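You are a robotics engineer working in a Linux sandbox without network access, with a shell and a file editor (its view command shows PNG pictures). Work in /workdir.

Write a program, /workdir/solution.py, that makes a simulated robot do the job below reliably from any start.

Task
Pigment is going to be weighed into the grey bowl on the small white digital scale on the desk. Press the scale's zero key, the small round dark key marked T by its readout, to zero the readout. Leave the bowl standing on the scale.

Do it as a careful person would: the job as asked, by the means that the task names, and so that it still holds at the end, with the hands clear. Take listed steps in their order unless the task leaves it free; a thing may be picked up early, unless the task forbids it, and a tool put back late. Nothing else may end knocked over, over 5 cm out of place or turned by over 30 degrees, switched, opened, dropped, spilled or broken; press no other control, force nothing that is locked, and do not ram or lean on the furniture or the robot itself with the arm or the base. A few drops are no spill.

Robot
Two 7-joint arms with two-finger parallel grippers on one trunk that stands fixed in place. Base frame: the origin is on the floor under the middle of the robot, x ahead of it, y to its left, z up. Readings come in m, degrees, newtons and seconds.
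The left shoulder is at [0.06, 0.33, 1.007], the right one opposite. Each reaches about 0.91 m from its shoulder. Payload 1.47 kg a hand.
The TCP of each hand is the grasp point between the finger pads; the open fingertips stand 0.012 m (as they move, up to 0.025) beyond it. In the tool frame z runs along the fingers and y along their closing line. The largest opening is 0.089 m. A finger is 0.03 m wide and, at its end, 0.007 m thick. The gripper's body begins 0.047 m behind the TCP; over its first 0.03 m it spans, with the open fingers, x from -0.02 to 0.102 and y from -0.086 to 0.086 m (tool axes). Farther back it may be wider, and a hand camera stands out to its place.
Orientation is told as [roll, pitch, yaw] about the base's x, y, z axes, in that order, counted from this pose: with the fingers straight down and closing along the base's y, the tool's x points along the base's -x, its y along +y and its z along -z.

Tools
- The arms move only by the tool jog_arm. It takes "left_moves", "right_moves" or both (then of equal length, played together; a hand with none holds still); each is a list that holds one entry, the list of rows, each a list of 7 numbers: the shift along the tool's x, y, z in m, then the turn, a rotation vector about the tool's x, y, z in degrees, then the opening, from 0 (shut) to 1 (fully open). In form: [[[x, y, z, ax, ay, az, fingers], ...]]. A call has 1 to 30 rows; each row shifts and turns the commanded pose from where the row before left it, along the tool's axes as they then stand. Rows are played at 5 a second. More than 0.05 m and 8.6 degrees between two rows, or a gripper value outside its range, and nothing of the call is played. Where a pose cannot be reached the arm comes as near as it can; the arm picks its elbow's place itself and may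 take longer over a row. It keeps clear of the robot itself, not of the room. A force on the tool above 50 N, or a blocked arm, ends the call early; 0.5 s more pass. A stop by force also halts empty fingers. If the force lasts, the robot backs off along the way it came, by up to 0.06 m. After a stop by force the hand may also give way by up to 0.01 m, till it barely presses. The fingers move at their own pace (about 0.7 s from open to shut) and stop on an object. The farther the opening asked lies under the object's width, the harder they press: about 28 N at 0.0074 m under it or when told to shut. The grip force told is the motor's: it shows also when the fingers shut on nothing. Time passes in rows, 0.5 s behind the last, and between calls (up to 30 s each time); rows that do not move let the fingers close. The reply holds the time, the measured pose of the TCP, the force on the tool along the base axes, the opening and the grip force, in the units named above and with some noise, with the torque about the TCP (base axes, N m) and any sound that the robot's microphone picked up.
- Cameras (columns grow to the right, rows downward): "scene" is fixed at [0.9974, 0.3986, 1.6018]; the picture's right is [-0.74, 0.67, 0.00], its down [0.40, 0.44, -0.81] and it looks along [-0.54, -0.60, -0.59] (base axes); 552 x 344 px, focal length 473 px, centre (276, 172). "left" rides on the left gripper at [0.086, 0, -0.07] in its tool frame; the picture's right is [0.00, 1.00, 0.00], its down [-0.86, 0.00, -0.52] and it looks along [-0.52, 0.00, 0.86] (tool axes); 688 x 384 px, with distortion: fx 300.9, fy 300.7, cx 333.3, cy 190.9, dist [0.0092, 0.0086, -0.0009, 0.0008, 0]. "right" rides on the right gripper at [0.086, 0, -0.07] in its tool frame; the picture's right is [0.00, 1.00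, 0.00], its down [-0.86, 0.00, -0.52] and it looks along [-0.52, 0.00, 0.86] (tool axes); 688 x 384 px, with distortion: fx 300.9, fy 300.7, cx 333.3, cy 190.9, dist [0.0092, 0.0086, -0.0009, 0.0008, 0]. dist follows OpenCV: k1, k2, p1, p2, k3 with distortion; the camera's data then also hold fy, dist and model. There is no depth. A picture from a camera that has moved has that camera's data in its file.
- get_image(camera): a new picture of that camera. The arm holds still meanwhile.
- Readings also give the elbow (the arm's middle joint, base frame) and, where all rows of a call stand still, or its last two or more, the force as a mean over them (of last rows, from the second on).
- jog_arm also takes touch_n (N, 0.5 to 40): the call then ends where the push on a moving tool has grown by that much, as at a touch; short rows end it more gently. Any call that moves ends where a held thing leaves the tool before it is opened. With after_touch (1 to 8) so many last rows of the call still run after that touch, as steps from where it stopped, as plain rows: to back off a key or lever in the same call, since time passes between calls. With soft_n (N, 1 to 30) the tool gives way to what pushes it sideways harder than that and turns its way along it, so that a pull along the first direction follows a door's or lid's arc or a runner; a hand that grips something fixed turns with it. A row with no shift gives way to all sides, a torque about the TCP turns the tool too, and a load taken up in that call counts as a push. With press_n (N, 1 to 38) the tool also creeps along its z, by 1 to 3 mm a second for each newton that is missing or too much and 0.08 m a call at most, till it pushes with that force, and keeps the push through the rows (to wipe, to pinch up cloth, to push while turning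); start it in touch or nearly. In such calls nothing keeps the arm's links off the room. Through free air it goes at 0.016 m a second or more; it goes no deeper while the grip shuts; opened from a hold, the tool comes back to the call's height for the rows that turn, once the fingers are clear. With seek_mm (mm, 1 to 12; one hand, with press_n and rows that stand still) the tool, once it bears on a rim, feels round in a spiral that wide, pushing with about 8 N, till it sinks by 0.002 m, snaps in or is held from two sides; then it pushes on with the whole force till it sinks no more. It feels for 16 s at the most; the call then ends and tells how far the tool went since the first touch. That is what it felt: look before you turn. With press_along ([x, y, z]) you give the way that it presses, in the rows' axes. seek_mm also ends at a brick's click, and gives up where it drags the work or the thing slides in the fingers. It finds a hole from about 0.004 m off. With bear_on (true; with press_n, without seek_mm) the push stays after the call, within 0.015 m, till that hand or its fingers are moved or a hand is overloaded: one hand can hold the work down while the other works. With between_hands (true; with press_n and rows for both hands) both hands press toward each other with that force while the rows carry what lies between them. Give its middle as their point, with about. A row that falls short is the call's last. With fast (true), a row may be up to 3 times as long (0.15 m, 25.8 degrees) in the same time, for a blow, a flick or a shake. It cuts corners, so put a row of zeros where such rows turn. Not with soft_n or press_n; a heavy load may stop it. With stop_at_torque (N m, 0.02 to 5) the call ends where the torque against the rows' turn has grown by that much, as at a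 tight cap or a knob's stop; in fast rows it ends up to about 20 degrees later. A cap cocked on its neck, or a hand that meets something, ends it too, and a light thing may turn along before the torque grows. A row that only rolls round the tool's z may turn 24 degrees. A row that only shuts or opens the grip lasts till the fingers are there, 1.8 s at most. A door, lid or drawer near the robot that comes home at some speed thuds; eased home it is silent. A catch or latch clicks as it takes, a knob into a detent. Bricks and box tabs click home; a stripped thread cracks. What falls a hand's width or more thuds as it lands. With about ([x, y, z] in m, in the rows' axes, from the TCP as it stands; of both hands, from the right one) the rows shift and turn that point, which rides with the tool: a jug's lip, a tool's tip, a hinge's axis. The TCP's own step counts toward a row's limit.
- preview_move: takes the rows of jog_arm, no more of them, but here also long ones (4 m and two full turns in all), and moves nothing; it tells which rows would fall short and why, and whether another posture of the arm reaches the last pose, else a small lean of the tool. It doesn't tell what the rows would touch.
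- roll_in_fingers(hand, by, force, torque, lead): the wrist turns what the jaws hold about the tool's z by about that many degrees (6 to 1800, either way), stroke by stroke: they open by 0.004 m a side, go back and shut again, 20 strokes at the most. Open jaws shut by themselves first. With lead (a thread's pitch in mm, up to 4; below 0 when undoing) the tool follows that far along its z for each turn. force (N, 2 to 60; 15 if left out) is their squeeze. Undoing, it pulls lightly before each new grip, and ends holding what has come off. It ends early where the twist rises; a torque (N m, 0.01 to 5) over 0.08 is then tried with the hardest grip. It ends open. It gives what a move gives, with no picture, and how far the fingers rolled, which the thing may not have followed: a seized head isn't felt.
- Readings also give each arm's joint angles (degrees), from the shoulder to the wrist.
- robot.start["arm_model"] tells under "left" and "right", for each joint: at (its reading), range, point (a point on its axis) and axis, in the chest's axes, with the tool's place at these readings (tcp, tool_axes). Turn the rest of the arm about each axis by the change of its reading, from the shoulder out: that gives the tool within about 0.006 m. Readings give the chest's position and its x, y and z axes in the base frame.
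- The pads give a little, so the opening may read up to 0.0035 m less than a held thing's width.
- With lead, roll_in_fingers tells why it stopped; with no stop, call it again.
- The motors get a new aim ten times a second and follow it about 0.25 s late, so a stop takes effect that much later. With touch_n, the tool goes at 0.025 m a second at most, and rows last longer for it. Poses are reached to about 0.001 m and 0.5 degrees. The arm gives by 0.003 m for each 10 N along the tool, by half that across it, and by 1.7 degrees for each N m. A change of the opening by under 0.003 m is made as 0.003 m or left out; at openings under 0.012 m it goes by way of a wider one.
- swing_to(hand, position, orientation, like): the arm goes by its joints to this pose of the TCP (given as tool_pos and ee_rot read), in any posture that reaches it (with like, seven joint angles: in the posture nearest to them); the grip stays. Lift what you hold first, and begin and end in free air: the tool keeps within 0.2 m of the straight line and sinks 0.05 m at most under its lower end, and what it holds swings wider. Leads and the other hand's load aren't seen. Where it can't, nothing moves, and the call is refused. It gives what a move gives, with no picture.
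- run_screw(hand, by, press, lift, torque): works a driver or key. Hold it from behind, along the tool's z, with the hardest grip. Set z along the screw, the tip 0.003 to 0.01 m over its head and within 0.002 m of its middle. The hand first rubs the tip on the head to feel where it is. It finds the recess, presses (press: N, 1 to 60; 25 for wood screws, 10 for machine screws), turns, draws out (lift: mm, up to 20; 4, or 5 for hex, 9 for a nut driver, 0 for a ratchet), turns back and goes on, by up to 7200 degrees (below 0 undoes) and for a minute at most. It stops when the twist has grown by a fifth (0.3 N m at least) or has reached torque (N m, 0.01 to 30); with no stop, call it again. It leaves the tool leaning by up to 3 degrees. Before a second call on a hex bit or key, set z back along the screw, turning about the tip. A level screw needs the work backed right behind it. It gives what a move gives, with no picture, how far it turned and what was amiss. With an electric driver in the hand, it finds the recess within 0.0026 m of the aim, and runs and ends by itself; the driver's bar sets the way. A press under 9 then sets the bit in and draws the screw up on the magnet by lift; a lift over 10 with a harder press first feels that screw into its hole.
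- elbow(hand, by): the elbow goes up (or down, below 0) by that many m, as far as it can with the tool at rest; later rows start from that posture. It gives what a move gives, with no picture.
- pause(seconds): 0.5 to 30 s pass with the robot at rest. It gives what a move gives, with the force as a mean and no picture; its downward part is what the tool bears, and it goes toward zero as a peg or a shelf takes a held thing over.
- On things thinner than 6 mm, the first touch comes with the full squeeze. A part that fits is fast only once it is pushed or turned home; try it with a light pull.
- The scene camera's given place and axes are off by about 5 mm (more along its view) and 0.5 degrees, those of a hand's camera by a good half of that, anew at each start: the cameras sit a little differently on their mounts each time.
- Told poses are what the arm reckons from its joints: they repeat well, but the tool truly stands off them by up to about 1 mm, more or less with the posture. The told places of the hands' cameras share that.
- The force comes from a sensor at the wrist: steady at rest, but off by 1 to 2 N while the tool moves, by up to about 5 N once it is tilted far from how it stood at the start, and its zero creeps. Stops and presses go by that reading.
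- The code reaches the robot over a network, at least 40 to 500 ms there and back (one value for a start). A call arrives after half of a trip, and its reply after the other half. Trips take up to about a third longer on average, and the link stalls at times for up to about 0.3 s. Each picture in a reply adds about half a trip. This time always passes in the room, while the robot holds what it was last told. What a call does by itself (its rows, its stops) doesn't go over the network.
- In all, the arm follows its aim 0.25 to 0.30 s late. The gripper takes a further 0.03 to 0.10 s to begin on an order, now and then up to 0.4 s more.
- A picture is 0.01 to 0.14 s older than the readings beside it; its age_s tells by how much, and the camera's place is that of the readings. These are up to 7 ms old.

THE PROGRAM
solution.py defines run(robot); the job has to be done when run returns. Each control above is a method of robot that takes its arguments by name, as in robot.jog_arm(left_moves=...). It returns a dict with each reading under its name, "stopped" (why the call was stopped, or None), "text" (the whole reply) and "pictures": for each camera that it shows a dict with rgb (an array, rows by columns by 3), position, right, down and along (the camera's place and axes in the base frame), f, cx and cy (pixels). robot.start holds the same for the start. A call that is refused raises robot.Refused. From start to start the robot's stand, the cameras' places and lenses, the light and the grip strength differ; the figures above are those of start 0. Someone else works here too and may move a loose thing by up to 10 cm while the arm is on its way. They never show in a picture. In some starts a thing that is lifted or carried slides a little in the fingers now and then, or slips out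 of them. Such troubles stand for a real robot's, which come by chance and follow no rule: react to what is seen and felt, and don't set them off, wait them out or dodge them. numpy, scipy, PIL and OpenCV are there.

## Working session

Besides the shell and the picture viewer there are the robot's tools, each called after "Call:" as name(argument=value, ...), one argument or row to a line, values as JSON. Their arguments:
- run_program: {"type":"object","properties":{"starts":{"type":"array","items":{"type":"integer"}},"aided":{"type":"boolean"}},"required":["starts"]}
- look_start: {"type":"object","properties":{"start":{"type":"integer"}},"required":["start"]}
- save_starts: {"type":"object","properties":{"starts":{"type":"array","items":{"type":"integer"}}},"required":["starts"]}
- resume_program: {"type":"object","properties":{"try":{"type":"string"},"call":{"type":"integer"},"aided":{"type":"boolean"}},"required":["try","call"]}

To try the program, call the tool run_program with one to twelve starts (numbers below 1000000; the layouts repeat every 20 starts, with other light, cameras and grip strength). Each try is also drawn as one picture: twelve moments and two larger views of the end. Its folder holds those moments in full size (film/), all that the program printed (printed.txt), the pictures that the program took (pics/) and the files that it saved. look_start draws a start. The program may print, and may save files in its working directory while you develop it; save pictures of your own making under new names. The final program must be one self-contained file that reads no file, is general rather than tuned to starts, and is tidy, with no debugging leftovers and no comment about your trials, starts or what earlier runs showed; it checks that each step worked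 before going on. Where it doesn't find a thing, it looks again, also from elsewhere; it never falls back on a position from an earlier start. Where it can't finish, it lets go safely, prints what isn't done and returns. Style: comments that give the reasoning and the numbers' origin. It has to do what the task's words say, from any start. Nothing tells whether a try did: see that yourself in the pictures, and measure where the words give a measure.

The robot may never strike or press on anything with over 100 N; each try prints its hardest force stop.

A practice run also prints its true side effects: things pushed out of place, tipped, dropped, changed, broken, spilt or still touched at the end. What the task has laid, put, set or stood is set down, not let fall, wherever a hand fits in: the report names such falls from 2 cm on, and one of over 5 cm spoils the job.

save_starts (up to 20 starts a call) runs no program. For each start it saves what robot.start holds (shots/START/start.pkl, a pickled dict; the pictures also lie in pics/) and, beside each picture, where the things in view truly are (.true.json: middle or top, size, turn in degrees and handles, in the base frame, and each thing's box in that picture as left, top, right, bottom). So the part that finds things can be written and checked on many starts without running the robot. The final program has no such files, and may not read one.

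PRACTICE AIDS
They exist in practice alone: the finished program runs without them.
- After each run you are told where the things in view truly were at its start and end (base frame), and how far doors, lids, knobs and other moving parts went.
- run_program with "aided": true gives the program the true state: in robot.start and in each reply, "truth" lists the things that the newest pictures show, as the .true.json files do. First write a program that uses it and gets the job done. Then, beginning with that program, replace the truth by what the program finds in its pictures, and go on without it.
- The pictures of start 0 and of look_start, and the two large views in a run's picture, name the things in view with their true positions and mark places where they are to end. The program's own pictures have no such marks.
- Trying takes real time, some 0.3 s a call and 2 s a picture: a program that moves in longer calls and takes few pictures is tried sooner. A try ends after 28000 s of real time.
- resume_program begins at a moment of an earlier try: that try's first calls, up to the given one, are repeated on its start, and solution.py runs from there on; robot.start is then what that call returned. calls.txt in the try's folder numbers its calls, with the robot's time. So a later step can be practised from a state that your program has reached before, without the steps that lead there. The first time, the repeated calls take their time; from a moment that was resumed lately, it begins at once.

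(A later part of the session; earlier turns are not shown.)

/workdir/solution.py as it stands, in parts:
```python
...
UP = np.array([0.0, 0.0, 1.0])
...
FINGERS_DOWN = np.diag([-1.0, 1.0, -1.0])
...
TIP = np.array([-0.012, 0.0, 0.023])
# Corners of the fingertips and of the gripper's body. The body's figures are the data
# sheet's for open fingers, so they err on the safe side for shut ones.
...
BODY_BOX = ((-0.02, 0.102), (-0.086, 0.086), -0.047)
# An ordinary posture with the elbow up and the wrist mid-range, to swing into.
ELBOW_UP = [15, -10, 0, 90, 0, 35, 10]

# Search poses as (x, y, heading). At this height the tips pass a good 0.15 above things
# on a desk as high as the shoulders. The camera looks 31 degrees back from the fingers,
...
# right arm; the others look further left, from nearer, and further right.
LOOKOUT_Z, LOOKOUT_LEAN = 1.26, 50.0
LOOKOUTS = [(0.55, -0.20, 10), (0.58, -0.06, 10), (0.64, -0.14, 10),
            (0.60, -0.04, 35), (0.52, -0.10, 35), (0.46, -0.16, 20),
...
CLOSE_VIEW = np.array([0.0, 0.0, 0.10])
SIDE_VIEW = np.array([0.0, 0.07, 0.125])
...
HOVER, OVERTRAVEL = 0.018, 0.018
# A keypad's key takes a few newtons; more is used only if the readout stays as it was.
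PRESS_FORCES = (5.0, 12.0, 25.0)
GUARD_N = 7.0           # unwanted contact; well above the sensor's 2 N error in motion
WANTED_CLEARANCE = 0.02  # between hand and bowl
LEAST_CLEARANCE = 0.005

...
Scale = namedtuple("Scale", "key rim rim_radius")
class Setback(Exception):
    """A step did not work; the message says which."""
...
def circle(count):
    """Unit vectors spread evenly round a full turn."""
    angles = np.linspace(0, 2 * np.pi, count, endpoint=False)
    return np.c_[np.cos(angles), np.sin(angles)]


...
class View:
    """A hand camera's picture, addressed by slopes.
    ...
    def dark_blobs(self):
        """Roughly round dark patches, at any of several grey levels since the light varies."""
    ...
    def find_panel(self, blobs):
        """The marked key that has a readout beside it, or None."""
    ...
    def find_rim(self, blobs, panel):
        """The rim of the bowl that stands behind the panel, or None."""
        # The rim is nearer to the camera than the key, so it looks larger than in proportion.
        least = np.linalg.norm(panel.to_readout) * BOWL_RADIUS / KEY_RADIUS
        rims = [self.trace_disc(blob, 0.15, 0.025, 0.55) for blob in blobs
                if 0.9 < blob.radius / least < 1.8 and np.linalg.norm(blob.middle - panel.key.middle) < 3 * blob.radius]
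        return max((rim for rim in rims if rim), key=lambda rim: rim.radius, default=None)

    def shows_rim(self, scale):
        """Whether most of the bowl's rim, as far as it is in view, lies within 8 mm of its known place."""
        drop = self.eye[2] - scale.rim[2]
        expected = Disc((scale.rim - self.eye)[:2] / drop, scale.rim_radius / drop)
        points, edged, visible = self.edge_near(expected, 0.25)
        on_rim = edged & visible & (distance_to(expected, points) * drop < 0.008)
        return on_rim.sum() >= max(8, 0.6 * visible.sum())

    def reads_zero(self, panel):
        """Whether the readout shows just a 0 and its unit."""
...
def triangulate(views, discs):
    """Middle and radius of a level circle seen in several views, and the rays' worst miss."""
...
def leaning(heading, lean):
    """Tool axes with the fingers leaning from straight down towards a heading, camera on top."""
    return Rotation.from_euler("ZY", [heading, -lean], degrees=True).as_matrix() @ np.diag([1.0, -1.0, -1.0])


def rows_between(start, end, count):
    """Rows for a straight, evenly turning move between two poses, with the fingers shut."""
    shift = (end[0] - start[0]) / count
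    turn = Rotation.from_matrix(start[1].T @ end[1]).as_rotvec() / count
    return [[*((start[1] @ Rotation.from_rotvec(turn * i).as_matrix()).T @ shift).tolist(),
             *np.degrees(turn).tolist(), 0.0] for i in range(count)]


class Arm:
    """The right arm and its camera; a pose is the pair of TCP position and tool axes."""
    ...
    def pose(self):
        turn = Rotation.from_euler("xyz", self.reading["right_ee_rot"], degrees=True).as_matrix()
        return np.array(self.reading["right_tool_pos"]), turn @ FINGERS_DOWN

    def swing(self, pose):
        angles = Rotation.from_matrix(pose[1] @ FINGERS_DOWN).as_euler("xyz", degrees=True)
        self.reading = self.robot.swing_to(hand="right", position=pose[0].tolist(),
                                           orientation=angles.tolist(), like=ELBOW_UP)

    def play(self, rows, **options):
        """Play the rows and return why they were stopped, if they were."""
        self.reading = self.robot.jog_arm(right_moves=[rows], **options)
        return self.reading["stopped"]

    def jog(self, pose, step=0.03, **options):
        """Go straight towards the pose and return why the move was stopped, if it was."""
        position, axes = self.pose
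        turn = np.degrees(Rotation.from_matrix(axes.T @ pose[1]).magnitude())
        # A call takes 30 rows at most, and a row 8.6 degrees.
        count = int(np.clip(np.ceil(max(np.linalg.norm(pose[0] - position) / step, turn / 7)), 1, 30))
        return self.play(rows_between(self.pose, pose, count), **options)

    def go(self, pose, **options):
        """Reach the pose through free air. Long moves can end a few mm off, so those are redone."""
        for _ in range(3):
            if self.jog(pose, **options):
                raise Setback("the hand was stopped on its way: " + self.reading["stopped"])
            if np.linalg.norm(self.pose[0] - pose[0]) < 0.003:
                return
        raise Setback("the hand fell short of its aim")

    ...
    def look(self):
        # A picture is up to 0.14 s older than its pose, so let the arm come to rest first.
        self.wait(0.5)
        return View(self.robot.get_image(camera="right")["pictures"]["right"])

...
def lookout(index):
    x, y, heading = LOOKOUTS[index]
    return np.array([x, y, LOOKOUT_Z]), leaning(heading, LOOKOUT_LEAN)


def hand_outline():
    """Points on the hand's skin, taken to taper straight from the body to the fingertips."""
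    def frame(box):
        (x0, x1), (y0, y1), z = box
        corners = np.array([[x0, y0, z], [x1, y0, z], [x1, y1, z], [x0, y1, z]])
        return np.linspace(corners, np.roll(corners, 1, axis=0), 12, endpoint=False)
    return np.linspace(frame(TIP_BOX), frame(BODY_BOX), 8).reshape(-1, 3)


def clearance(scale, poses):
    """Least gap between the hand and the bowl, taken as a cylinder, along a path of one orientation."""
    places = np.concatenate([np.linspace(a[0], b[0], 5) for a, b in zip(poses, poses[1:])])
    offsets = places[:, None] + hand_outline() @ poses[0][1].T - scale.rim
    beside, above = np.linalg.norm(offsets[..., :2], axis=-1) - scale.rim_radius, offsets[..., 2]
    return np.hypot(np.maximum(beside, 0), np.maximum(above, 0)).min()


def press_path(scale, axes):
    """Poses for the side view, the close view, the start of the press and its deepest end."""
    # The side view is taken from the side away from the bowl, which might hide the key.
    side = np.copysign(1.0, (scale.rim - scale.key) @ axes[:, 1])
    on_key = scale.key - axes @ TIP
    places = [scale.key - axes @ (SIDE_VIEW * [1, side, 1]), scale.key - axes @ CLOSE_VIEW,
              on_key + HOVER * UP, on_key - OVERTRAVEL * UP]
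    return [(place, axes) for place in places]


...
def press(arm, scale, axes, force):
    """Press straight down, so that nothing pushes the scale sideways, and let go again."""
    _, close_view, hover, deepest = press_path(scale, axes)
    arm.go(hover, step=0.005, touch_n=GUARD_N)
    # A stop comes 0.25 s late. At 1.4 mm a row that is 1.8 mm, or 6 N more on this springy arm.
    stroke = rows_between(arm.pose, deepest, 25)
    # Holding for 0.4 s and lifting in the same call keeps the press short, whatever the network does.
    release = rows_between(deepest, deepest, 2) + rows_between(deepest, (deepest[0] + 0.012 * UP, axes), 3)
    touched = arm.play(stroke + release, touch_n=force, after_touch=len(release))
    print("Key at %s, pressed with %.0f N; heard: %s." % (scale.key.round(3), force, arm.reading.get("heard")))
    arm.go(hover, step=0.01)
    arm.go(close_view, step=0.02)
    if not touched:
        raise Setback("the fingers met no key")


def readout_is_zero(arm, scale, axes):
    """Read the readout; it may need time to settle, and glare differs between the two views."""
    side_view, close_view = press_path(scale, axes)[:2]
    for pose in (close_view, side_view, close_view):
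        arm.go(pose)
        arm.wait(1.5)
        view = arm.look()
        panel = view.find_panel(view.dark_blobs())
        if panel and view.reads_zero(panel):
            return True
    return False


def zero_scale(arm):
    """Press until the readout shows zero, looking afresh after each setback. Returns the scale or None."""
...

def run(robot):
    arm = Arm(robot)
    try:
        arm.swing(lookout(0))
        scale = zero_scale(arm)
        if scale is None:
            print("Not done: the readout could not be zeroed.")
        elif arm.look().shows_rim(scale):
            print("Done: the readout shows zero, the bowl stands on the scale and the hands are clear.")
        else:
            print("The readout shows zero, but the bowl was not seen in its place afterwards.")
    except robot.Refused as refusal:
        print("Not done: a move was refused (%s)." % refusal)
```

View /workdir/dev/m.png

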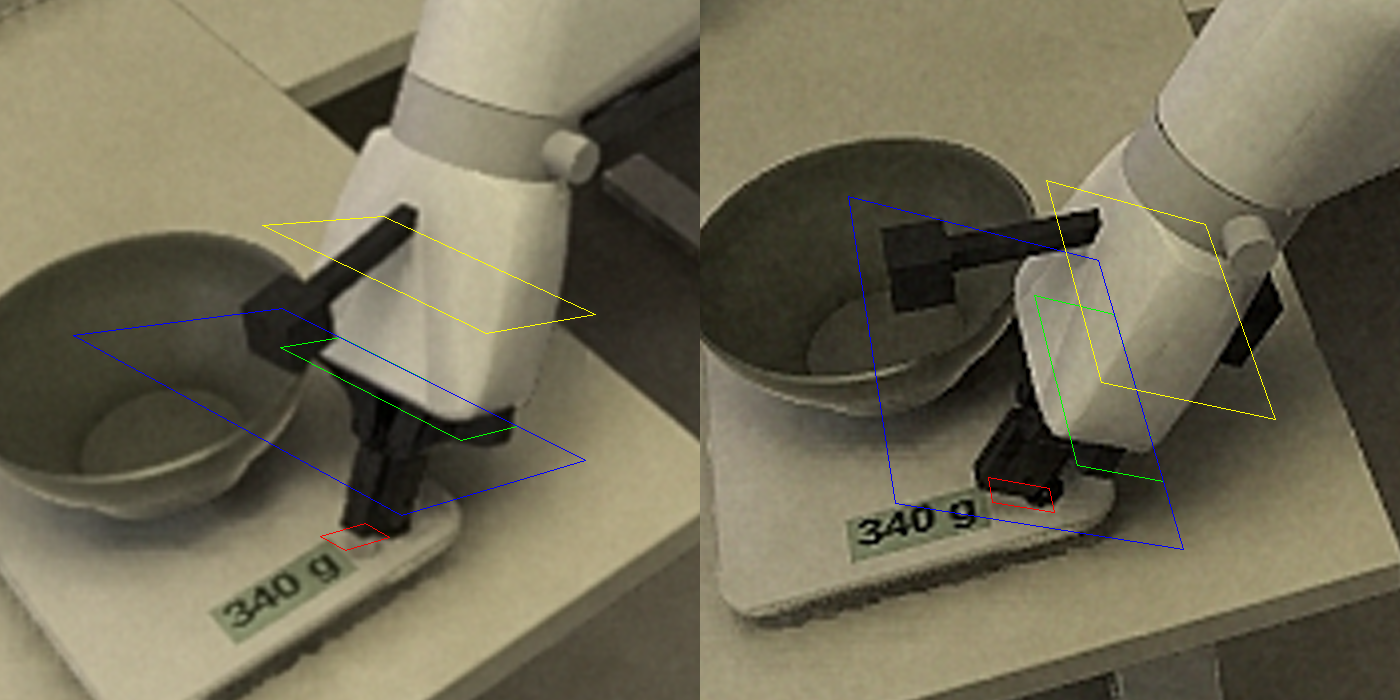

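```bash
cd /workdir; python3 - <<'E'
s=open('solution.py').read()
def rep(a,b):
    global s
    assert s.count(a)==1,a
    s=s.replace(a,b)
a=s.index("# Corners of the fingertips");b=s.index("# An ordinary posture")
s=s[:a]+'''# Cross-sections of the shut hand as (x range, y range, z): fingertips, front of the body,
# body further back, and the camera. From the given sizes and its outline in pictures, rounded up.
TIP_SECTION = ((-0.015, 0.015), (-0.007, 0.007), 0.023)
FRONT_SECTION = ((-0.022, 0.022), (-0.055, 0.055), -0.047)
BODY_SECTION = ((-0.04, 0.04), (-0.06, 0.06), -0.10)
CAMERA_SECTION = ((0.065, 0.102), (-0.02, 0.02), -0.047)
'''+s[b:]
a=s.index("def hand_outline");b=s.index("def clearance")
s=s[:a]+'''def hand_outline():
    """Points on the hand's skin, taken to run straight from one cross-section to the next."""
    def frame(section):
        (x0, x1), (y0, y1), z = section
        corners = np.array([[x0, y0, z], [x1, y0, z], [x1, y1, z], [x0, y1, z]])
        return np.linspace(corners, np.roll(corners, 1, axis=0), 8, endpoint=False)
    tip, front, body, camera = map(frame, (TIP_SECTION, FRONT_SECTION, BODY_SECTION, CAMERA_SECTION))
    return np.concatenate([np.linspace(tip, front, 8), np.linspace(front, body, 6), [camera]]).reshape(-1, 3)


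'''+s[b:]
open('solution.py','w').write(s)
E
python3 - <<'E'
import sys; sys.path.insert(0,'/workdir')
import solution as S, numpy as np
key=np.array([.745,-.124,.961]); sc=S.Scale(key,key+[.055,-.104,.068],.079)
for lean in (25,35,42):
    print(lean,[(h,round(1e3*S.clearance(sc,S.press_path(sc,S.leaning(h,lean))))) for h in range(-32,33,8)])
E
```

```text
25 [(-32, 10), (-24, 10), (-16, 6), (-8, 0), (0, 0), (8, 0), (16, 0), (24, 0), (32, 0)]
35 [(-32, 16), (-24, 17), (-16, 15), (-8, 11), (0, 4), (8, 0), (16, 0), (24, 0), (32, 0)]
42 [(-32, 18), (-24, 19), (-16, 18), (-8, 16), (0, 11), (8, 4), (16, 0), (24, 0), (32, 0)]
```

```bash
cd /workdir; python3 - <<'E'
s=open('solution.py').read()
def rep(a,b):
    global s
    assert s.count(a)==1,a
    s=s.replace(a,b)
rep('''the start of the press and its deepest end."""''','''the start of the press and the touch on the key."""''')
rep('''    places = [scale.key - axes @ (SIDE_VIEW * [1, side, 1]), scale.key - axes @ CLOSE_VIEW,
              on_key + HOVER * UP, on_key - OVERTRAVEL * UP]
''','''    places = [scale.key - axes @ (SIDE_VIEW * [1, side, 1]), scale.key - axes @ CLOSE_VIEW,
              on_key + HOVER * UP, on_key]
''')
rep('''    _, close_view, hover, deepest = press_path(scale, axes)
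''','''    _, close_view, hover, on_key = press_path(scale, axes)
    deepest = (on_key[0] - OVERTRAVEL * UP, axes)
''')
rep("WANTED_CLEARANCE = 0.02  # between hand and bowl\nLEAST_CLEARANCE = 0.005","# Gap between hand and bowl; the least is about the error in the bowl's measured place.\nWANTED_CLEARANCE, LEAST_CLEARANCE = 0.02, 0.005")
open('solution.py','w').write(s)
E
python3 - <<'E'
import sys; sys.path.insert(0,'/workdir')
import solution as S, numpy as np
key=np.array([.745,-.124,.961]); sc=S.Scale(key,key+[.055,-.104,.068],.079)
for lean in (25,35,42):
    print(lean,[(h,round(1e3*S.clearance(sc,S.press_path(sc,S.leaning(h,lean))))) for h in range(-32,33,8)])
E
```

```text
25 [(-32, 13), (-24, 11), (-16, 6), (-8, 1), (0, 0), (8, 0), (16, 0), (24, 0), (32, 0)]
35 [(-32, 16), (-24, 17), (-16, 15), (-8, 11), (0, 5), (8, 0), (16, 0), (24, 0), (32, 0)]
42 [(-32, 18), (-24, 19), (-16, 18), (-8, 16), (0, 11), (8, 5), (16, 0), (24, 0), (32, 0)]
```

Call:
run_program(
  starts=[23,24,25],
)

```text
start 23: the program ran to its end; ended at 199 s after 133 calls; force stops 0; side effects: none; picture: runs/006_start23/film.png
truly, at the start (base frame, m): fabric balance tare button middle [0.745, -0.124, 0.959], slid to -0.0 (shut 0.0, open 0.002); bowl middle [0.8, -0.228, 0.994], turned 180.0 degrees
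truly, at the end (base frame, m): fabric balance tare button middle [0.745, -0.124, 0.959], slid to -0.0 (shut 0.0, open 0.002); bowl middle [0.8, -0.228, 0.994], turned 180.0 degrees; fabric balance middle [0.8, -0.21, 0.949], turned 180.0 degrees
truly, parts that move: fabric balance tare button slides from 0 (shut) to 2 (open) mm: -0 at the start, -0 to -0 on the way, -0 at the end
Key at [ 0.742 -0.125  0.96 ], pressed with 5 N; heard: click.
Setback: the fingers met no key.
Key at [ 0.743 -0.126  0.96 ], pressed with 5 N; heard: click.
Setback: the fingers met no key.
Key at [ 0.742 -0.125  0.96 ], pressed with 5 N; heard: click.
Setback: the fingers met no key.
Key at [ 0.742 -0.126  0.96 ], pressed with 5 N; heard: click.
Setback: the fingers met no key.
Key at [ 0.742 -0.125  0.961], pressed with 5 N; heard: click.
Setback: the fingers met no key.
Key at [ 0.742 -0.125  0.961], pressed with 5 N; heard: click.
Setback: the fingers met no key.
Not done: the readout could not be zeroed.

start 24: the program ran to its end; ended at 214 s after 133 calls; force stops 0; side effects: none; picture: runs/006_start24/film.png
truly, at the start (base frame, m): fabric balance tare button middle [0.745, -0.074, 0.959], slid to -0.0 (shut 0.0, open 0.002); bowl middle [0.8, -0.178, 0.994], turned 180.0 degrees
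truly, at the end (base frame, m): fabric balance tare button middle [0.745, -0.074, 0.959], slid to -0.0 (shut 0.0, open 0.002); bowl middle [0.8, -0.178, 0.994], turned 180.0 degrees; fabric balance middle [0.8, -0.16, 0.949], turned 180.0 degrees
truly, parts that move: fabric balance tare button slides from 0 (shut) to 2 (open) mm: -0 at the start, -0 to -0 on the way, -0 at the end; white mouse button slides from 0 (shut) to 2 (open) mm: -0 at the start, -0 to -0 on the way, -0 at the end
Key at [ 0.745 -0.075  0.965], pressed with 5 N; heard: click.
Setback: the fingers met no key.
Key at [ 0.745 -0.076  0.964], pressed with 5 N; heard: click.
Setback: the fingers met no key.
Key at [ 0.745 -0.076  0.964], pressed with 5 N; heard: click.
Setback: the fingers met no key.
Key at [ 0.745 -0.076  0.964], pressed with 5 N; heard: click.
Setback: the fingers met no key.
Key at [ 0.745 -0.076  0.965], pressed with 5 N; heard: click.
Setback: the fingers met no key.
Key at [ 0.745 -0.076  0.964], pressed with 5 N; heard: click.
Setback: the fingers met no key.
Not done: the readout could not be zeroed.

start 25: the program ran to its end; ended at 203 s after 133 calls; force stops 0; side effects: none; picture: runs/006_start25/film.png
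truly, at the start (base frame, m): fabric balance tare button middle [0.795, -0.074, 0.959], slid to -0.0 (shut 0.0, open 0.002); bowl middle [0.85, -0.178, 0.994], turned 180.0 degrees
truly, at the end (base frame, m): fabric balance tare button middle [0.795, -0.074, 0.959], slid to -0.0 (shut 0.0, open 0.002); bowl middle [0.85, -0.178, 0.994], turned 180.0 degrees; fabric balance middle [0.85, -0.16, 0.949], turned 180.0 degrees
truly, parts that move: fabric balance tare button slides from 0 (shut) to 2 (open) mm: -0 at the start, -0 to -0 on the way, -0 at the end; white mouse button slides from 0 (shut) to 2 (open) mm: -0 at the start, -0 to -0 on the way, -0 at the end; design computer power key slides from 0 (shut) to 2 (open) mm: -0 at the start, -0 to -0 on the way, -0 at the end
Key at [ 0.795 -0.075  0.962], pressed with 5 N; heard: click.
Setback: the fingers met no key.
Key at [ 0.795 -0.075  0.962], pressed with 5 N; heard: click.
Setback: the fingers met no key.
Key at [ 0.795 -0.074  0.963], pressed with 5 N; heard: click.
Setback: the fingers met no key.
Key at [ 0.795 -0.075  0.963], pressed with 5 N; heard: click.
Setback: the fingers met no key.
Key at [ 0.795 -0.074  0.963], pressed with 5 N; heard: click.
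Setback: the fingers met no key.
Key at [ 0.795 -0.075  0.963], pressed with 5 N; heard: click.
Setback: the fingers met no key.
Not done: the readout could not be zeroed.
```

```bash
cd /workdir; python3 - <<'E'
import solution as S, numpy as np, cv2, glob
key=np.array([.745,-.124,.961]); sc=S.Scale(key,key+[.055,-.104,.068],.079)
for h in (-24,-16,-8,0):
    P=S.press_path(sc,S.leaning(h,35)); print(h,[round(1e3*S.clearance(sc,[p,p])) for p in P])
f=sorted(glob.glob('runs/006_start25/pics/*right.png'))[1:7]
ims=[cv2.imread(x) for x in f]
cv2.imwrite('dev/m.png',np.vstack([np.hstack(ims[i:i+2]) for i in range(0,6,2)]))
E
head -26 runs/006_start25/calls.txt | tr '\n' ';'
```

```text
-24 [118, 62, 17, 17]
-16 [119, 59, 15, 15]
-8 [119, 55, 11, 11]
0 [118, 51, 8, 5]
1 3.9 s swing_to;2 5.3 s jog_arm;3 6.4 s pause;4 6.5 s get_image;5 8.6 s jog_arm;6 9.7 s pause;7 9.9 s get_image;8 11.6 s jog_arm;9 12.7 s pause;10 12.8 s get_image;11 13.2 s preview_move;12 16.0 s jog_arm;13 17.2 s pause;14 17.3 s get_image;15 19.5 s jog_arm;16 20.7 s pause;17 20.8 s get_image;18 24.5 s jog_arm;19 31.0 s jog_arm;20 31.8 s jog_arm;21 33.4 s jog_arm;22 35.2 s jog_arm;23 37.6 s jog_arm;24 38.5 s jog_arm;25 39.6 s pause;26 39.7 s get_image;
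```

View /workdir/dev/m.png

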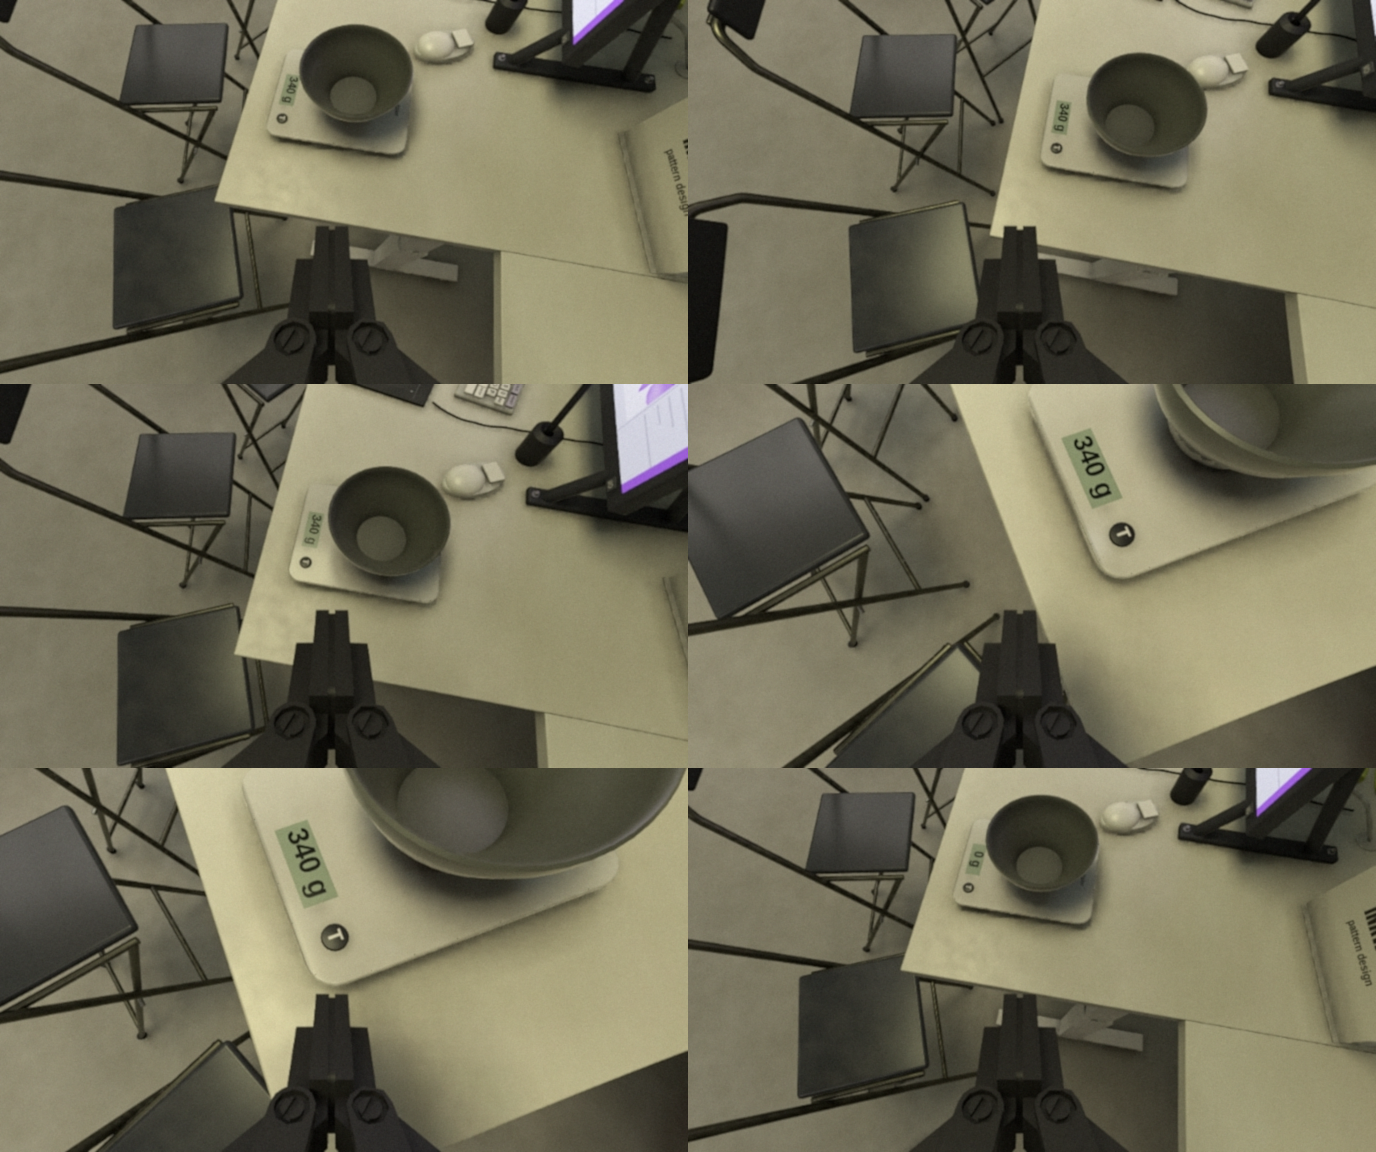

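```bash
cd /workdir; python3 - <<'E'
s=open('solution.py').read()
def rep(a,b):
    global s
    assert s.count(a)==1,a
    s=s.replace(a,b)
a=s.index("    # A stop comes 0.25 s late.");b=s.index("def readout_is_zero")
s=s[:a]+'''    # A stop comes 0.25 s late. At 1.3 mm a row that is 1.6 mm, or 5 N more on this springy arm.
    stroke = rows_between(arm.pose, deepest, 28)
    # Two still rows after the touch keep the key down for a moment, and give a mean force.
    hold = rows_between(deepest, deepest, 2)
    unloaded = arm.reading["right_force"][2]
    arm.play(stroke + hold, touch_n=force, after_touch=len(hold))
    push = arm.reading["right_force"][2] - unloaded
    stopped_short = arm.pose[0][2] > deepest[0][2] + 0.002
    print("Key at %s held with %.1f N; heard: %s." % (scale.key.round(3), push, arm.reading.get("heard")))
    print("DBG", (arm.pose[0]-on_key[0]).round(4), arm.reading["right_ee_rot"], arm.reading["stopped"], arm.reading["text"].split("chest axes")[1])
    arm.go(hover, step=0.005)
    arm.go(close_view, step=0.02)
    if not stopped_short:
        raise Setback("the fingers met no key")


'''+s[b:]
rep("WANTED_CLEARANCE, LEAST_CLEARANCE = 0.02, 0.005","WANTED_CLEARANCE, LEAST_CLEARANCE = 0.014, 0.005")
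rep("1.26, 50.0","1.26, 54.0")
rep("[(0.55, -0.20, 10), (0.58, -0.06, 10), (0.64, -0.14, 10),","[(0.57, -0.17, 10), (0.59, -0.05, 10), (0.66, -0.11, 10),")
open('solution.py','w').write(s)
E
```

```text
(no output)
```

Call:
run_program(
  starts=[26,27,28],
)

```text
start 26: the program ran to its end; ended at 43 s after 32 calls; force stops 0; side effects: none; picture: runs/007_start26/film.png
truly, at the start (base frame, m): fabric balance tare button middle [0.745, -0.124, 0.959], slid to -0.0 (shut 0.0, open 0.002); bowl middle [0.8, -0.228, 0.994], turned 180.0 degrees
truly, at the end (base frame, m): fabric balance tare button middle [0.745, -0.124, 0.959], slid to -0.0 (shut 0.0, open 0.002); bowl middle [0.8, -0.228, 0.994], turned 180.0 degrees; fabric balance middle [0.8, -0.21, 0.949], turned 180.0 degrees
truly, parts that move: fabric balance tare button slides from 0 (shut) to 2 (open) mm: -0 at the start, -0 to 1.3 on the way, -0 at the end; white mouse button slides from 0 (shut) to 2 (open) mm: -0 at the start, -0 to -0 on the way, -0 at the end; design computer power key slides from 0 (shut) to 2 (open) mm: -0 at the start, -0 to -0 on the way, -0 at the end
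Key at [ 0.745 -0.123  0.954] held with 2.4 N; heard: click.
DBG [ 0.0005 -0.0004  0.0066] [-0.1, 35.2, 164.9] None : [[1.0, 0.0, 0.0], [0.0, 1.0, 0.0], [0.0, 0.0, 1.0]]
heard: click
Done: the readout shows zero, the bowl stands on the scale and the hands are clear.

start 27: the program ran to its end; ended at 47 s after 32 calls; force stops 0; side effects: none; picture: runs/007_start27/film.png
truly, at the start (base frame, m): fabric balance tare button middle [0.745, -0.074, 0.959], slid to -0.0 (shut 0.0, open 0.002); bowl middle [0.8, -0.178, 0.994], turned 180.0 degrees
truly, at the end (base frame, m): fabric balance tare button middle [0.745, -0.074, 0.959], slid to -0.0 (shut 0.0, open 0.002); bowl middle [0.8, -0.178, 0.994], turned 180.0 degrees; fabric balance middle [0.8, -0.16, 0.949], turned 180.0 degrees
truly, parts that move: fabric balance tare button slides from 0 (shut) to 2 (open) mm: -0 at the start, -0 to 1.5 on the way, -0 at the end; white mouse button slides from 0 (shut) to 2 (open) mm: -0 at the start, -0 to -0 on the way, -0 at the end
Key at [ 0.744 -0.078  0.962] held with 1.7 N; heard: click.
DBG [0.0007 0.0005 0.0006] [-0.2, 35.2, 160.0] None : [[1.0, 0.0, 0.0], [0.0, 1.0, 0.0], [0.0, 0.0, 1.0]]
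heard: click
Done: the readout shows zero, the bowl stands on the scale and the hands are clear.

start 28: the program ran to its end; ended at 40 s after 31 calls; force stops 0; side effects: none; picture: runs/007_start28/film.png
truly, at the start (base frame, m): fabric balance tare button middle [0.795, -0.074, 0.959], slid to -0.0 (shut 0.0, open 0.002); bowl middle [0.85, -0.178, 0.994], turned 180.0 degrees
truly, at the end (base frame, m): fabric balance tare button middle [0.795, -0.074, 0.959], slid to -0.0 (shut 0.0, open 0.002); bowl middle [0.85, -0.178, 0.994], turned 180.0 degrees; fabric balance middle [0.85, -0.16, 0.949], turned 180.0 degrees
truly, parts that move: fabric balance tare button slides from 0 (shut) to 2 (open) mm: -0 at the start, -0 to 0.8 on the way, -0 at the end
Key at [ 0.799 -0.074  0.96 ] held with 2.7 N; heard: click.
DBG [-0.0007  0.001   0.0029] [-0.1, 42.0, 174.8] None : [[1.0, 0.0, 0.0001], [0.0, 1.0, 0.0], [-0.0001, 0.0, 1.0]]
heard: click
Done: the readout shows zero, the bowl stands on the scale and the hands are clear.
```

```bash
cd /workdir; python3 - <<'E'
s=open('solution.py').read()
def rep(a,b):
    global s
    assert s.count(a)==1,a
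    s=s.replace(a,b)
a=s.index("    # A stop comes 0.25 s late.");b=s.index("def readout_is_zero")
s=s[:a]+'''    # A stop comes 0.25 s late. At 1.2 mm a row that is 1.5 mm, or 5 N more on this springy arm.
    touched = arm.jog(deepest, step=0.0012, touch_n=force)
    sound = arm.reading.get("heard", "nothing")
    arm.go(hover, step=0.005)
    arm.go(close_view, step=0.02)
    if not touched:
        raise Setback("the fingers met no key")
    print("Pressed the key at %s with %.0f N; heard %s." % (scale.key.round(3), force, sound))


'''+s[b:]
rep('''    def play(self, rows, **options):
        """Play the rows and return why they were stopped, if they were."""
        self.reading = self.robot.jog_arm(right_moves=[rows], **options)
        return self.reading["stopped"]

''','')
rep('''        return self.play(rows_between(self.pose, pose, count), **options)
''','''        self.reading = self.robot.jog_arm(right_moves=[rows_between(self.pose, pose, count)], **options)
        return self.reading["stopped"]
''')
rep('''# A keypad's key takes a few newtons; more is used only if the readout stays as it was.
PRESS_FORCES = (5.0, 12.0, 25.0)
GUARD_N = 7.0           # unwanted contact; well above the sensor's 2 N error in motion
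''','''# A small key takes a few newtons. More, up to what the stiffest switch takes, is used only
# if the readout stays as it was.
PRESS_FORCES = (5.0, 15.0, 33.0)
# Counts as an unwanted contact; well above the sensor's 2 N of error in motion.
GUARD_N = 7.0
''')
rep('''        """Reach the pose through free air. Long moves can end a few mm off, so those are redone."""''','''        """Reach the pose through free air, correcting until it is met within 3 mm."""''')
rep('''        angles = Rotation.from_matrix(pose[1] @ FINGERS_DOWN).as_euler("xyz", degrees=True)
        self.reading = self.robot.swing_to(hand="right", position=pose[0].tolist(),
                                           orientation=angles.tolist(), like=ELBOW_UP)
''','''        """Go to the pose by the joints, which sets the posture; by a straight move if that is refused."""
        angles = Rotation.from_matrix(pose[1] @ FINGERS_DOWN).as_euler("xyz", degrees=True)
        try:
            self.reading = self.robot.swing_to(hand="right", position=pose[0].tolist(),
                                               orientation=angles.tolist(), like=ELBOW_UP)
        except self.robot.Refused:
            self.jog(pose)
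''')
a=s.index("# Search poses as");b=s.index("LOOKOUT_Z, LOOKOUT_LEAN")
s=s[:a]+'''# Search poses as (x, y, heading), a quarter of a metre above the shoulders and so well over
# things on a desk. The camera looks 31 degrees back from the fingers, so with this lean it
# looks ahead and down. The first three cover the reach in front of the right arm; the others
# look further left, from nearer, and further right.
'''+s[b:]
a=s.index("def run(robot)")
s=s[:a]+'''def bowl_in_place(arm, scale):
    """Look for the rim where it was before the press, from up to three places."""
    for index in range(3):
        if index:
            arm.jog(lookout(index))
        if arm.look().shows_rim(scale):
            return True
    return False


def run(robot):
    arm = Arm(robot)
    try:
        arm.swing(lookout(0))
        scale = zero_scale(arm)
        if scale is None:
            print("Not done: the readout was not seen to go to zero.")
        elif bowl_in_place(arm, scale):
            print("Done: the readout shows zero, the bowl stands on the scale and the hands are clear.")
        else:
            print("Not done: the readout shows zero, but the bowl is no longer seen in its place.")
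    except robot.Refused as refusal:
        print("Not done: a move was refused (%s)." % refusal)
'''
open('solution.py','w').write(s)
E
cat > dev/stress.py <<'E'
import sys,glob,json,numpy as np,cv2
sys.path.insert(0,'.')
import solution as S
from collections import Counter
rng=np.random.default_rng(0)
def load(f):
    p=json.load(open(f[:-4]+'.json'));p['rgb']=cv2.imread(f)[:,:,::-1].copy();return p
def deg(p,kind):
    im=p['rgb'].astype(np.float32)
    if kind=='blur': im=cv2.GaussianBlur(im,(0,0),1.0)
    if kind=='blur+noise': im=cv2.GaussianBlur(im,(0,0),0.8)+rng.normal(0,5,im.shape)
    if kind=='noise': im+=rng.normal(0,8,im.shape)
    if kind=='dark': im=im*0.5+rng.normal(0,3,im.shape)
    if kind=='bright': im*=1.35
    if kind=='red': im*=[1.15,1,0.85]
    if kind=='blue': im*=[0.85,1,1.3]
    if kind=='flat': im=im*0.6+60
    return dict(p,rgb=im.clip(0,255).astype(np.uint8))
runs=sorted(sum((glob.glob(a) for a in sys.argv[1:]),[]))
for kind in ('none','blur','blur+noise','noise','dark','bright','red','blue','flat'):
    c=Counter()
    for d in runs:
        f=sorted(glob.glob(d+'/pics/*right.png'))[1:]
        if len(f)!=7: continue
        V=[S.View(deg(load(x),kind)) for x in f];B=[v.dark_blobs() for v in V[:6]];P=[v.find_panel(b) for v,b in zip(V,B)]
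        R=[p and v.find_rim(b,p) for v,b,p in zip(V[:3],B,P)]
        c['n']+=1;c['farpanel']+=sum(map(bool,P[:3]));c['rim']+=sum(map(bool,R));c['nearpanel']+=sum(map(bool,P[3:]))
        c['zero']+=int(bool(P[5] and V[5].reads_zero(P[5])));c['falsezero']+=sum(bool(p and v.reads_zero(p)) for v,p in zip(V[:5],P))
        if all(R):
            k,r,m=S.triangulate(V[:3],[p.key for p in P[:3]]);b,rb,mb=S.triangulate(V[:3],R)
            c['miss']=max(c['miss'],round(float(m)*1e3,1));c['rimmiss']=max(c['rimmiss'],round(float(mb)*1e3,1))
            sc=S.Scale(k,b,rb);c['shows']+=int(V[4].shows_rim(sc))+int(V[6].shows_rim(sc))
            c['showsmoved']+=sum(int(V[i].shows_rim(sc._replace(rim=b+0.025*np.append(u,0)))) for u in S.circle(8) for i in (4,6))
    print(kind,dict(c))
E
python3 dev/stress.py 'runs/007_*'
```

```text
none {'n': 1, 'farpanel': 3, 'rim': 3, 'nearpanel': 3, 'zero': 1, 'falsezero': 0, 'miss': 0.4, 'rimmiss': 0.4, 'shows': 2, 'showsmoved': 0}
blur {'n': 1, 'farpanel': 3, 'rim': 3, 'nearpanel': 3, 'zero': 1, 'falsezero': 0, 'miss': 0.4, 'rimmiss': 0.3, 'shows': 2, 'showsmoved': 0}
blur+noise {'n': 1, 'farpanel': 3, 'rim': 3, 'nearpanel': 3, 'zero': 1, 'falsezero': 0, 'miss': 0.4, 'rimmiss': 0.4, 'shows': 2, 'showsmoved': 0}
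noise {'n': 1, 'farpanel': 3, 'rim': 3, 'nearpanel': 3, 'zero': 1, 'falsezero': 0, 'miss': 0.5, 'rimmiss': 0.4, 'shows': 2, 'showsmoved': 0}
dark {'n': 1, 'farpanel': 3, 'rim': 3, 'nearpanel': 3, 'zero': 1, 'falsezero': 0, 'miss': 0.5, 'rimmiss': 0.4, 'shows': 2, 'showsmoved': 0}
bright {'n': 1, 'farpanel': 3, 'rim': 3, 'nearpanel': 3, 'zero': 1, 'falsezero': 0, 'miss': 0.4, 'rimmiss': 0.4, 'shows': 2, 'showsmoved': 0}
red {'n': 1, 'farpanel': 3, 'rim': 3, 'nearpanel': 3, 'zero': 1, 'falsezero': 0, 'miss': 0.4, 'rimmiss': 0.4, 'shows': 2, 'showsmoved': 0}
blue {'n': 1, 'farpanel': 3, 'rim': 3, 'nearpanel': 3, 'zero': 1, 'falsezero': 0, 'miss': 0.4, 'rimmiss': 0.4, 'shows': 2, 'showsmoved': 0}
flat {'n': 1, 'farpanel': 3, 'rim': 3, 'nearpanel': 3, 'zero': 1, 'falsezero': 0, 'miss': 0.4, 'rimmiss': 0.4, 'shows': 2, 'showsmoved': 0}
```

Call:
run_program(
  starts=[29,30,31,32,33,34,35,36,37,38,39,40],
)

```text
start 29: the program ran to its end; ended at 53 s after 32 calls; force stops 0; side effects: none; picture: runs/008_start29/film.png
truly, at the start (base frame, m): fabric balance tare button middle [0.745, -0.124, 0.959], slid to -0.0 (shut 0.0, open 0.002); bowl middle [0.8, -0.228, 0.994], turned 180.0 degrees
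truly, at the end (base frame, m): fabric balance tare button middle [0.745, -0.124, 0.959], slid to -0.0 (shut 0.0, open 0.002); bowl middle [0.8, -0.228, 0.994], turned 180.0 degrees; fabric balance middle [0.8, -0.21, 0.949], turned 180.0 degrees
truly, parts that move: fabric balance tare button slides from 0 (shut) to 2 (open) mm: -0 at the start, -0 to 1.4 on the way, -0 at the end; white mouse button slides from 0 (shut) to 2 (open) mm: -0 at the start, -0 to -0 on the way, -0 at the end
Pressed the key at [ 0.747 -0.123  0.962] with 5 N; heard click.
Done: the readout shows zero, the bowl stands on the scale and the hands are clear.

start 30: the program ran to its end; ended at 51 s after 32 calls; force stops 0; side effects: none; picture: runs/008_start30/film.png
truly, at the start (base frame, m): fabric balance tare button middle [0.745, -0.074, 0.959], slid to -0.0 (shut 0.0, open 0.002); bowl middle [0.8, -0.178, 0.994], turned 180.0 degrees
truly, at the end (base frame, m): fabric balance tare button middle [0.745, -0.074, 0.959], slid to -0.0 (shut 0.0, open 0.002); bowl middle [0.8, -0.178, 0.994], turned 180.0 degrees; fabric balance middle [0.8, -0.16, 0.949], turned 180.0 degrees
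truly, parts that move: fabric balance tare button slides from 0 (shut) to 2 (open) mm: -0 at the start, -0 to 1 on the way, -0 at the end; white mouse button slides from 0 (shut) to 2 (open) mm: -0 at the start, -0 to -0 on the way, -0 at the end; design computer power key slides from 0 (shut) to 2 (open) mm: -0 at the start, -0 to -0 on the way, -0 at the end
Pressed the key at [ 0.745 -0.071  0.959] with 5 N; heard click.
Done: the readout shows zero, the bowl stands on the scale and the hands are clear.

start 31: the program ran to its end; ended at 47 s after 31 calls; force stops 0; side effects: none; picture: runs/008_start31/film.png
truly, at the start (base frame, m): fabric balance tare button middle [0.795, -0.074, 0.959], slid to -0.0 (shut 0.0, open 0.002); bowl middle [0.85, -0.178, 0.994], turned 180.0 degrees
truly, at the end (base frame, m): fabric balance tare button middle [0.795, -0.074, 0.959], slid to -0.0 (shut 0.0, open 0.002); bowl middle [0.85, -0.178, 0.994], turned 180.0 degrees; fabric balance middle [0.85, -0.16, 0.949], turned 180.0 degrees
truly, parts that move: fabric balance tare button slides from 0 (shut) to 2 (open) mm: -0 at the start, -0 to 1.1 on the way, -0 at the end; white mouse button slides from 0 (shut) to 2 (open) mm: -0 at the start, -0 to -0 on the way, -0 at the end; design computer power key slides from 0 (shut) to 2 (open) mm: -0 at the start, -0 to -0 on the way, -0 at the end
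Pressed the key at [ 0.793 -0.075  0.96 ] with 5 N; heard click.
Done: the readout shows zero, the bowl stands on the scale and the hands are clear.

start 32: the program ran to its end; ended at 39 s after 29 calls; force stops 0; side effects: none; picture: runs/008_start32/film.png
truly, at the start (base frame, m): fabric balance tare button middle [0.745, -0.124, 0.959], slid to -0.0 (shut 0.0, open 0.002); bowl middle [0.8, -0.228, 0.994], turned 180.0 degrees
truly, at the end (base frame, m): fabric balance tare button middle [0.745, -0.124, 0.959], slid to -0.0 (shut 0.0, open 0.002); bowl middle [0.8, -0.228, 0.994], turned 180.0 degrees; fabric balance middle [0.8, -0.21, 0.949], turned 180.0 degrees
truly, parts that move: fabric balance tare button slides from 0 (shut) to 2 (open) mm: -0 at the start, -0 to 0.9 on the way, -0 at the end; white mouse button slides from 0 (shut) to 2 (open) mm: -0 at the start, -0 to -0 on the way, -0 at the end; design computer power key slides from 0 (shut) to 2 (open) mm: -0 at the start, -0 to -0 on the way, -0 at the end
Pressed the key at [ 0.745 -0.121  0.96 ] with 5 N; heard click.
Done: the readout shows zero, the bowl stands on the scale and the hands are clear.

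start 33: the program ran to its end; ended at 46 s after 32 calls; force stops 0; side effects: none; picture: runs/008_start33/film.png
truly, at the start (base frame, m): fabric balance tare button middle [0.745, -0.074, 0.959], slid to -0.0 (shut 0.0, open 0.002); bowl middle [0.8, -0.178, 0.994], turned 180.0 degrees
truly, at the end (base frame, m): fabric balance tare button middle [0.745, -0.074, 0.959], slid to -0.0 (shut 0.0, open 0.002); bowl middle [0.8, -0.178, 0.994], turned 180.0 degrees; fabric balance middle [0.8, -0.16, 0.949], turned 180.0 degrees
truly, parts that move: fabric balance tare button slides from 0 (shut) to 2 (open) mm: -0 at the start, -0 to 0.9 on the way, -0 at the end; white mouse button slides from 0 (shut) to 2 (open) mm: -0 at the start, -0 to -0 on the way, -0 at the end; design computer power key slides from 0 (shut) to 2 (open) mm: -0 at the start, -0 to -0 on the way, -0 at the end
Pressed the key at [ 0.743 -0.07   0.963] with 5 N; heard click.
Done: the readout shows zero, the bowl stands on the scale and the hands are clear.

start 34: the program ran to its end; ended at 37 s after 31 calls; force stops 0; side effects: none; picture: runs/008_start34/film.png
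truly, at the start (base frame, m): fabric balance tare button middle [0.795, -0.074, 0.959], slid to -0.0 (shut 0.0, open 0.002); bowl middle [0.85, -0.178, 0.994], turned 180.0 degrees
truly, at the end (base frame, m): fabric balance tare button middle [0.795, -0.074, 0.959], slid to -0.0 (shut 0.0, open 0.002); bowl middle [0.85, -0.178, 0.994], turned 180.0 degrees; fabric balance middle [0.85, -0.16, 0.949], turned 180.0 degrees
truly, parts that move: fabric balance tare button slides from 0 (shut) to 2 (open) mm: -0 at the start, -0 to 0.6 on the way, -0 at the end
Pressed the key at [ 0.799 -0.073  0.957] with 5 N; heard click.
Done: the readout shows zero, the bowl stands on the scale and the hands are clear.

start 35: the program ran to its end; ended at 45 s after 32 calls; force stops 0; side effects: none; picture: runs/008_start35/film.png
truly, at the start (base frame, m): fabric balance tare button middle [0.745, -0.124, 0.959], slid to -0.0 (shut 0.0, open 0.002); bowl middle [0.8, -0.228, 0.994], turned 180.0 degrees
truly, at the end (base frame, m): fabric balance tare button middle [0.745, -0.124, 0.959], slid to -0.0 (shut 0.0, open 0.002); bowl middle [0.8, -0.228, 0.994], turned 180.0 degrees; fabric balance middle [0.8, -0.21, 0.949], turned 180.0 degrees
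truly, parts that move: fabric balance tare button slides from 0 (shut) to 2 (open) mm: -0 at the start, -0 to 0.6 on the way, -0 at the end
Pressed the key at [ 0.746 -0.124  0.956] with 5 N; heard click.
Done: the readout shows zero, the bowl stands on the scale and the hands are clear.

start 36: the program ran to its end; ended at 49 s after 32 calls; force stops 0; side effects: none; picture: runs/008_start36/film.png
truly, at the start (base frame, m): fabric balance tare button middle [0.745, -0.074, 0.959], slid to -0.0 (shut 0.0, open 0.002); bowl middle [0.8, -0.178, 0.994], turned 180.0 degrees
truly, at the end (base frame, m): fabric balance tare button middle [0.745, -0.074, 0.959], slid to -0.0 (shut 0.0, open 0.002); bowl middle [0.8, -0.178, 0.994], turned 180.0 degrees; fabric balance middle [0.8, -0.16, 0.949], turned 180.0 degrees
truly, parts that move: fabric balance tare button slides from 0 (shut) to 2 (open) mm: -0 at the start, -0 to 1.2 on the way, -0 at the end; white mouse button slides from 0 (shut) to 2 (open) mm: -0 at the start, -0 to -0 on the way, -0 at the end; design computer power key slides from 0 (shut) to 2 (open) mm: -0 at the start, -0 to -0 on the way, -0 at the end
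Pressed the key at [ 0.745 -0.072  0.969] with 5 N; heard click.
Done: the readout shows zero, the bowl stands on the scale and the hands are clear.

start 37: the program ran to its end; ended at 39 s after 31 calls; force stops 0; side effects: none; picture: runs/008_start37/film.png
truly, at the start (base frame, m): fabric balance tare button middle [0.795, -0.074, 0.959], slid to -0.0 (shut 0.0, open 0.002); bowl middle [0.85, -0.178, 0.994], turned 180.0 degrees
truly, at the end (base frame, m): fabric balance tare button middle [0.795, -0.074, 0.959], slid to -0.0 (shut 0.0, open 0.002); bowl middle [0.85, -0.178, 0.994], turned 180.0 degrees; fabric balance middle [0.85, -0.16, 0.949], turned 180.0 degrees
truly, parts that move: fabric balance tare button slides from 0 (shut) to 2 (open) mm: -0 at the start, -0 to 1.2 on the way, -0 at the end; white mouse button slides from 0 (shut) to 2 (open) mm: -0 at the start, -0 to -0 on the way, -0 at the end; design computer power key slides from 0 (shut) to 2 (open) mm: -0 at the start, -0 to -0 on the way, -0 at the end
Pressed the key at [ 0.794 -0.076  0.958] with 5 N; heard click.
Done: the readout shows zero, the bowl stands on the scale and the hands are clear.

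start 38: the program ran to its end; ended at 45 s after 32 calls; force stops 0; side effects: none; picture: runs/008_start38/film.png
truly, at the start (base frame, m): fabric balance tare button middle [0.745, -0.074, 0.959], slid to -0.0 (shut 0.0, open 0.002); bowl middle [0.8, -0.178, 0.994], turned 180.0 degrees
truly, at the end (base frame, m): fabric balance tare button middle [0.745, -0.074, 0.959], slid to -0.0 (shut 0.0, open 0.002); bowl middle [0.8, -0.178, 0.994], turned 180.0 degrees; fabric balance middle [0.8, -0.16, 0.949], turned 180.0 degrees
truly, parts that move: fabric balance tare button slides from 0 (shut) to 2 (open) mm: -0 at the start, -0 to 1.5 on the way, -0 at the end; white mouse button slides from 0 (shut) to 2 (open) mm: -0 at the start, -0 to -0 on the way, -0 at the end
Pressed the key at [ 0.743 -0.074  0.96 ] with 5 N; heard click.
Done: the readout shows zero, the bowl stands on the scale and the hands are clear.

start 39: the program ran to its end; ended at 45 s after 31 calls; force stops 0; side effects: none; picture: runs/008_start39/film.png
truly, at the start (base frame, m): fabric balance tare button middle [0.795, -0.074, 0.959], slid to -0.0 (shut 0.0, open 0.002); bowl middle [0.85, -0.178, 0.994], turned 180.0 degrees
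truly, at the end (base frame, m): fabric balance tare button middle [0.795, -0.074, 0.959], slid to -0.0 (shut 0.0, open 0.002); bowl middle [0.85, -0.178, 0.994], turned 180.0 degrees; fabric balance middle [0.85, -0.16, 0.949], turned 180.0 degrees
truly, parts that move: fabric balance tare button slides from 0 (shut) to 2 (open) mm: -0 at the start, -0 to 1.5 on the way, -0 at the end; white mouse button slides from 0 (shut) to 2 (open) mm: -0 at the start, -0 to -0 on the way, -0 at the end; design computer power key slides from 0 (shut) to 2 (open) mm: -0 at the start, -0 to -0 on the way, -0 at the end
Pressed the key at [ 0.796 -0.077  0.962] with 5 N; heard click.
Done: the readout shows zero, the bowl stands on the scale and the hands are clear.

start 40: the program ran to its end; ended at 44 s after 32 calls; force stops 0; side effects: none; picture: runs/008_start40/film.png
truly, at the start (base frame, m): fabric balance tare button middle [0.745, -0.124, 0.959], slid to -0.0 (shut 0.0, open 0.002); bowl middle [0.8, -0.228, 0.994], turned 180.0 degrees
truly, at the end (base frame, m): fabric balance tare button middle [0.745, -0.124, 0.959], slid to -0.0 (shut 0.0, open 0.002); bowl middle [0.8, -0.228, 0.994], turned 180.0 degrees; fabric balance middle [0.8, -0.21, 0.949], turned 180.0 degrees
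truly, parts that move: fabric balance tare button slides from 0 (shut) to 2 (open) mm: -0 at the start, -0 to 1.3 on the way, -0 at the end; white mouse button slides from 0 (shut) to 2 (open) mm: -0 at the start, -0 to -0 on the way, -0 at the end; design computer power key slides from 0 (shut) to 2 (open) mm: -0 at the start, -0 to -0 on the way, -0 at the end
Pressed the key at [ 0.746 -0.125  0.958] with 5 N; heard click.
Done: the readout shows zero, the bowl stands on the scale and the hands are clear.
```

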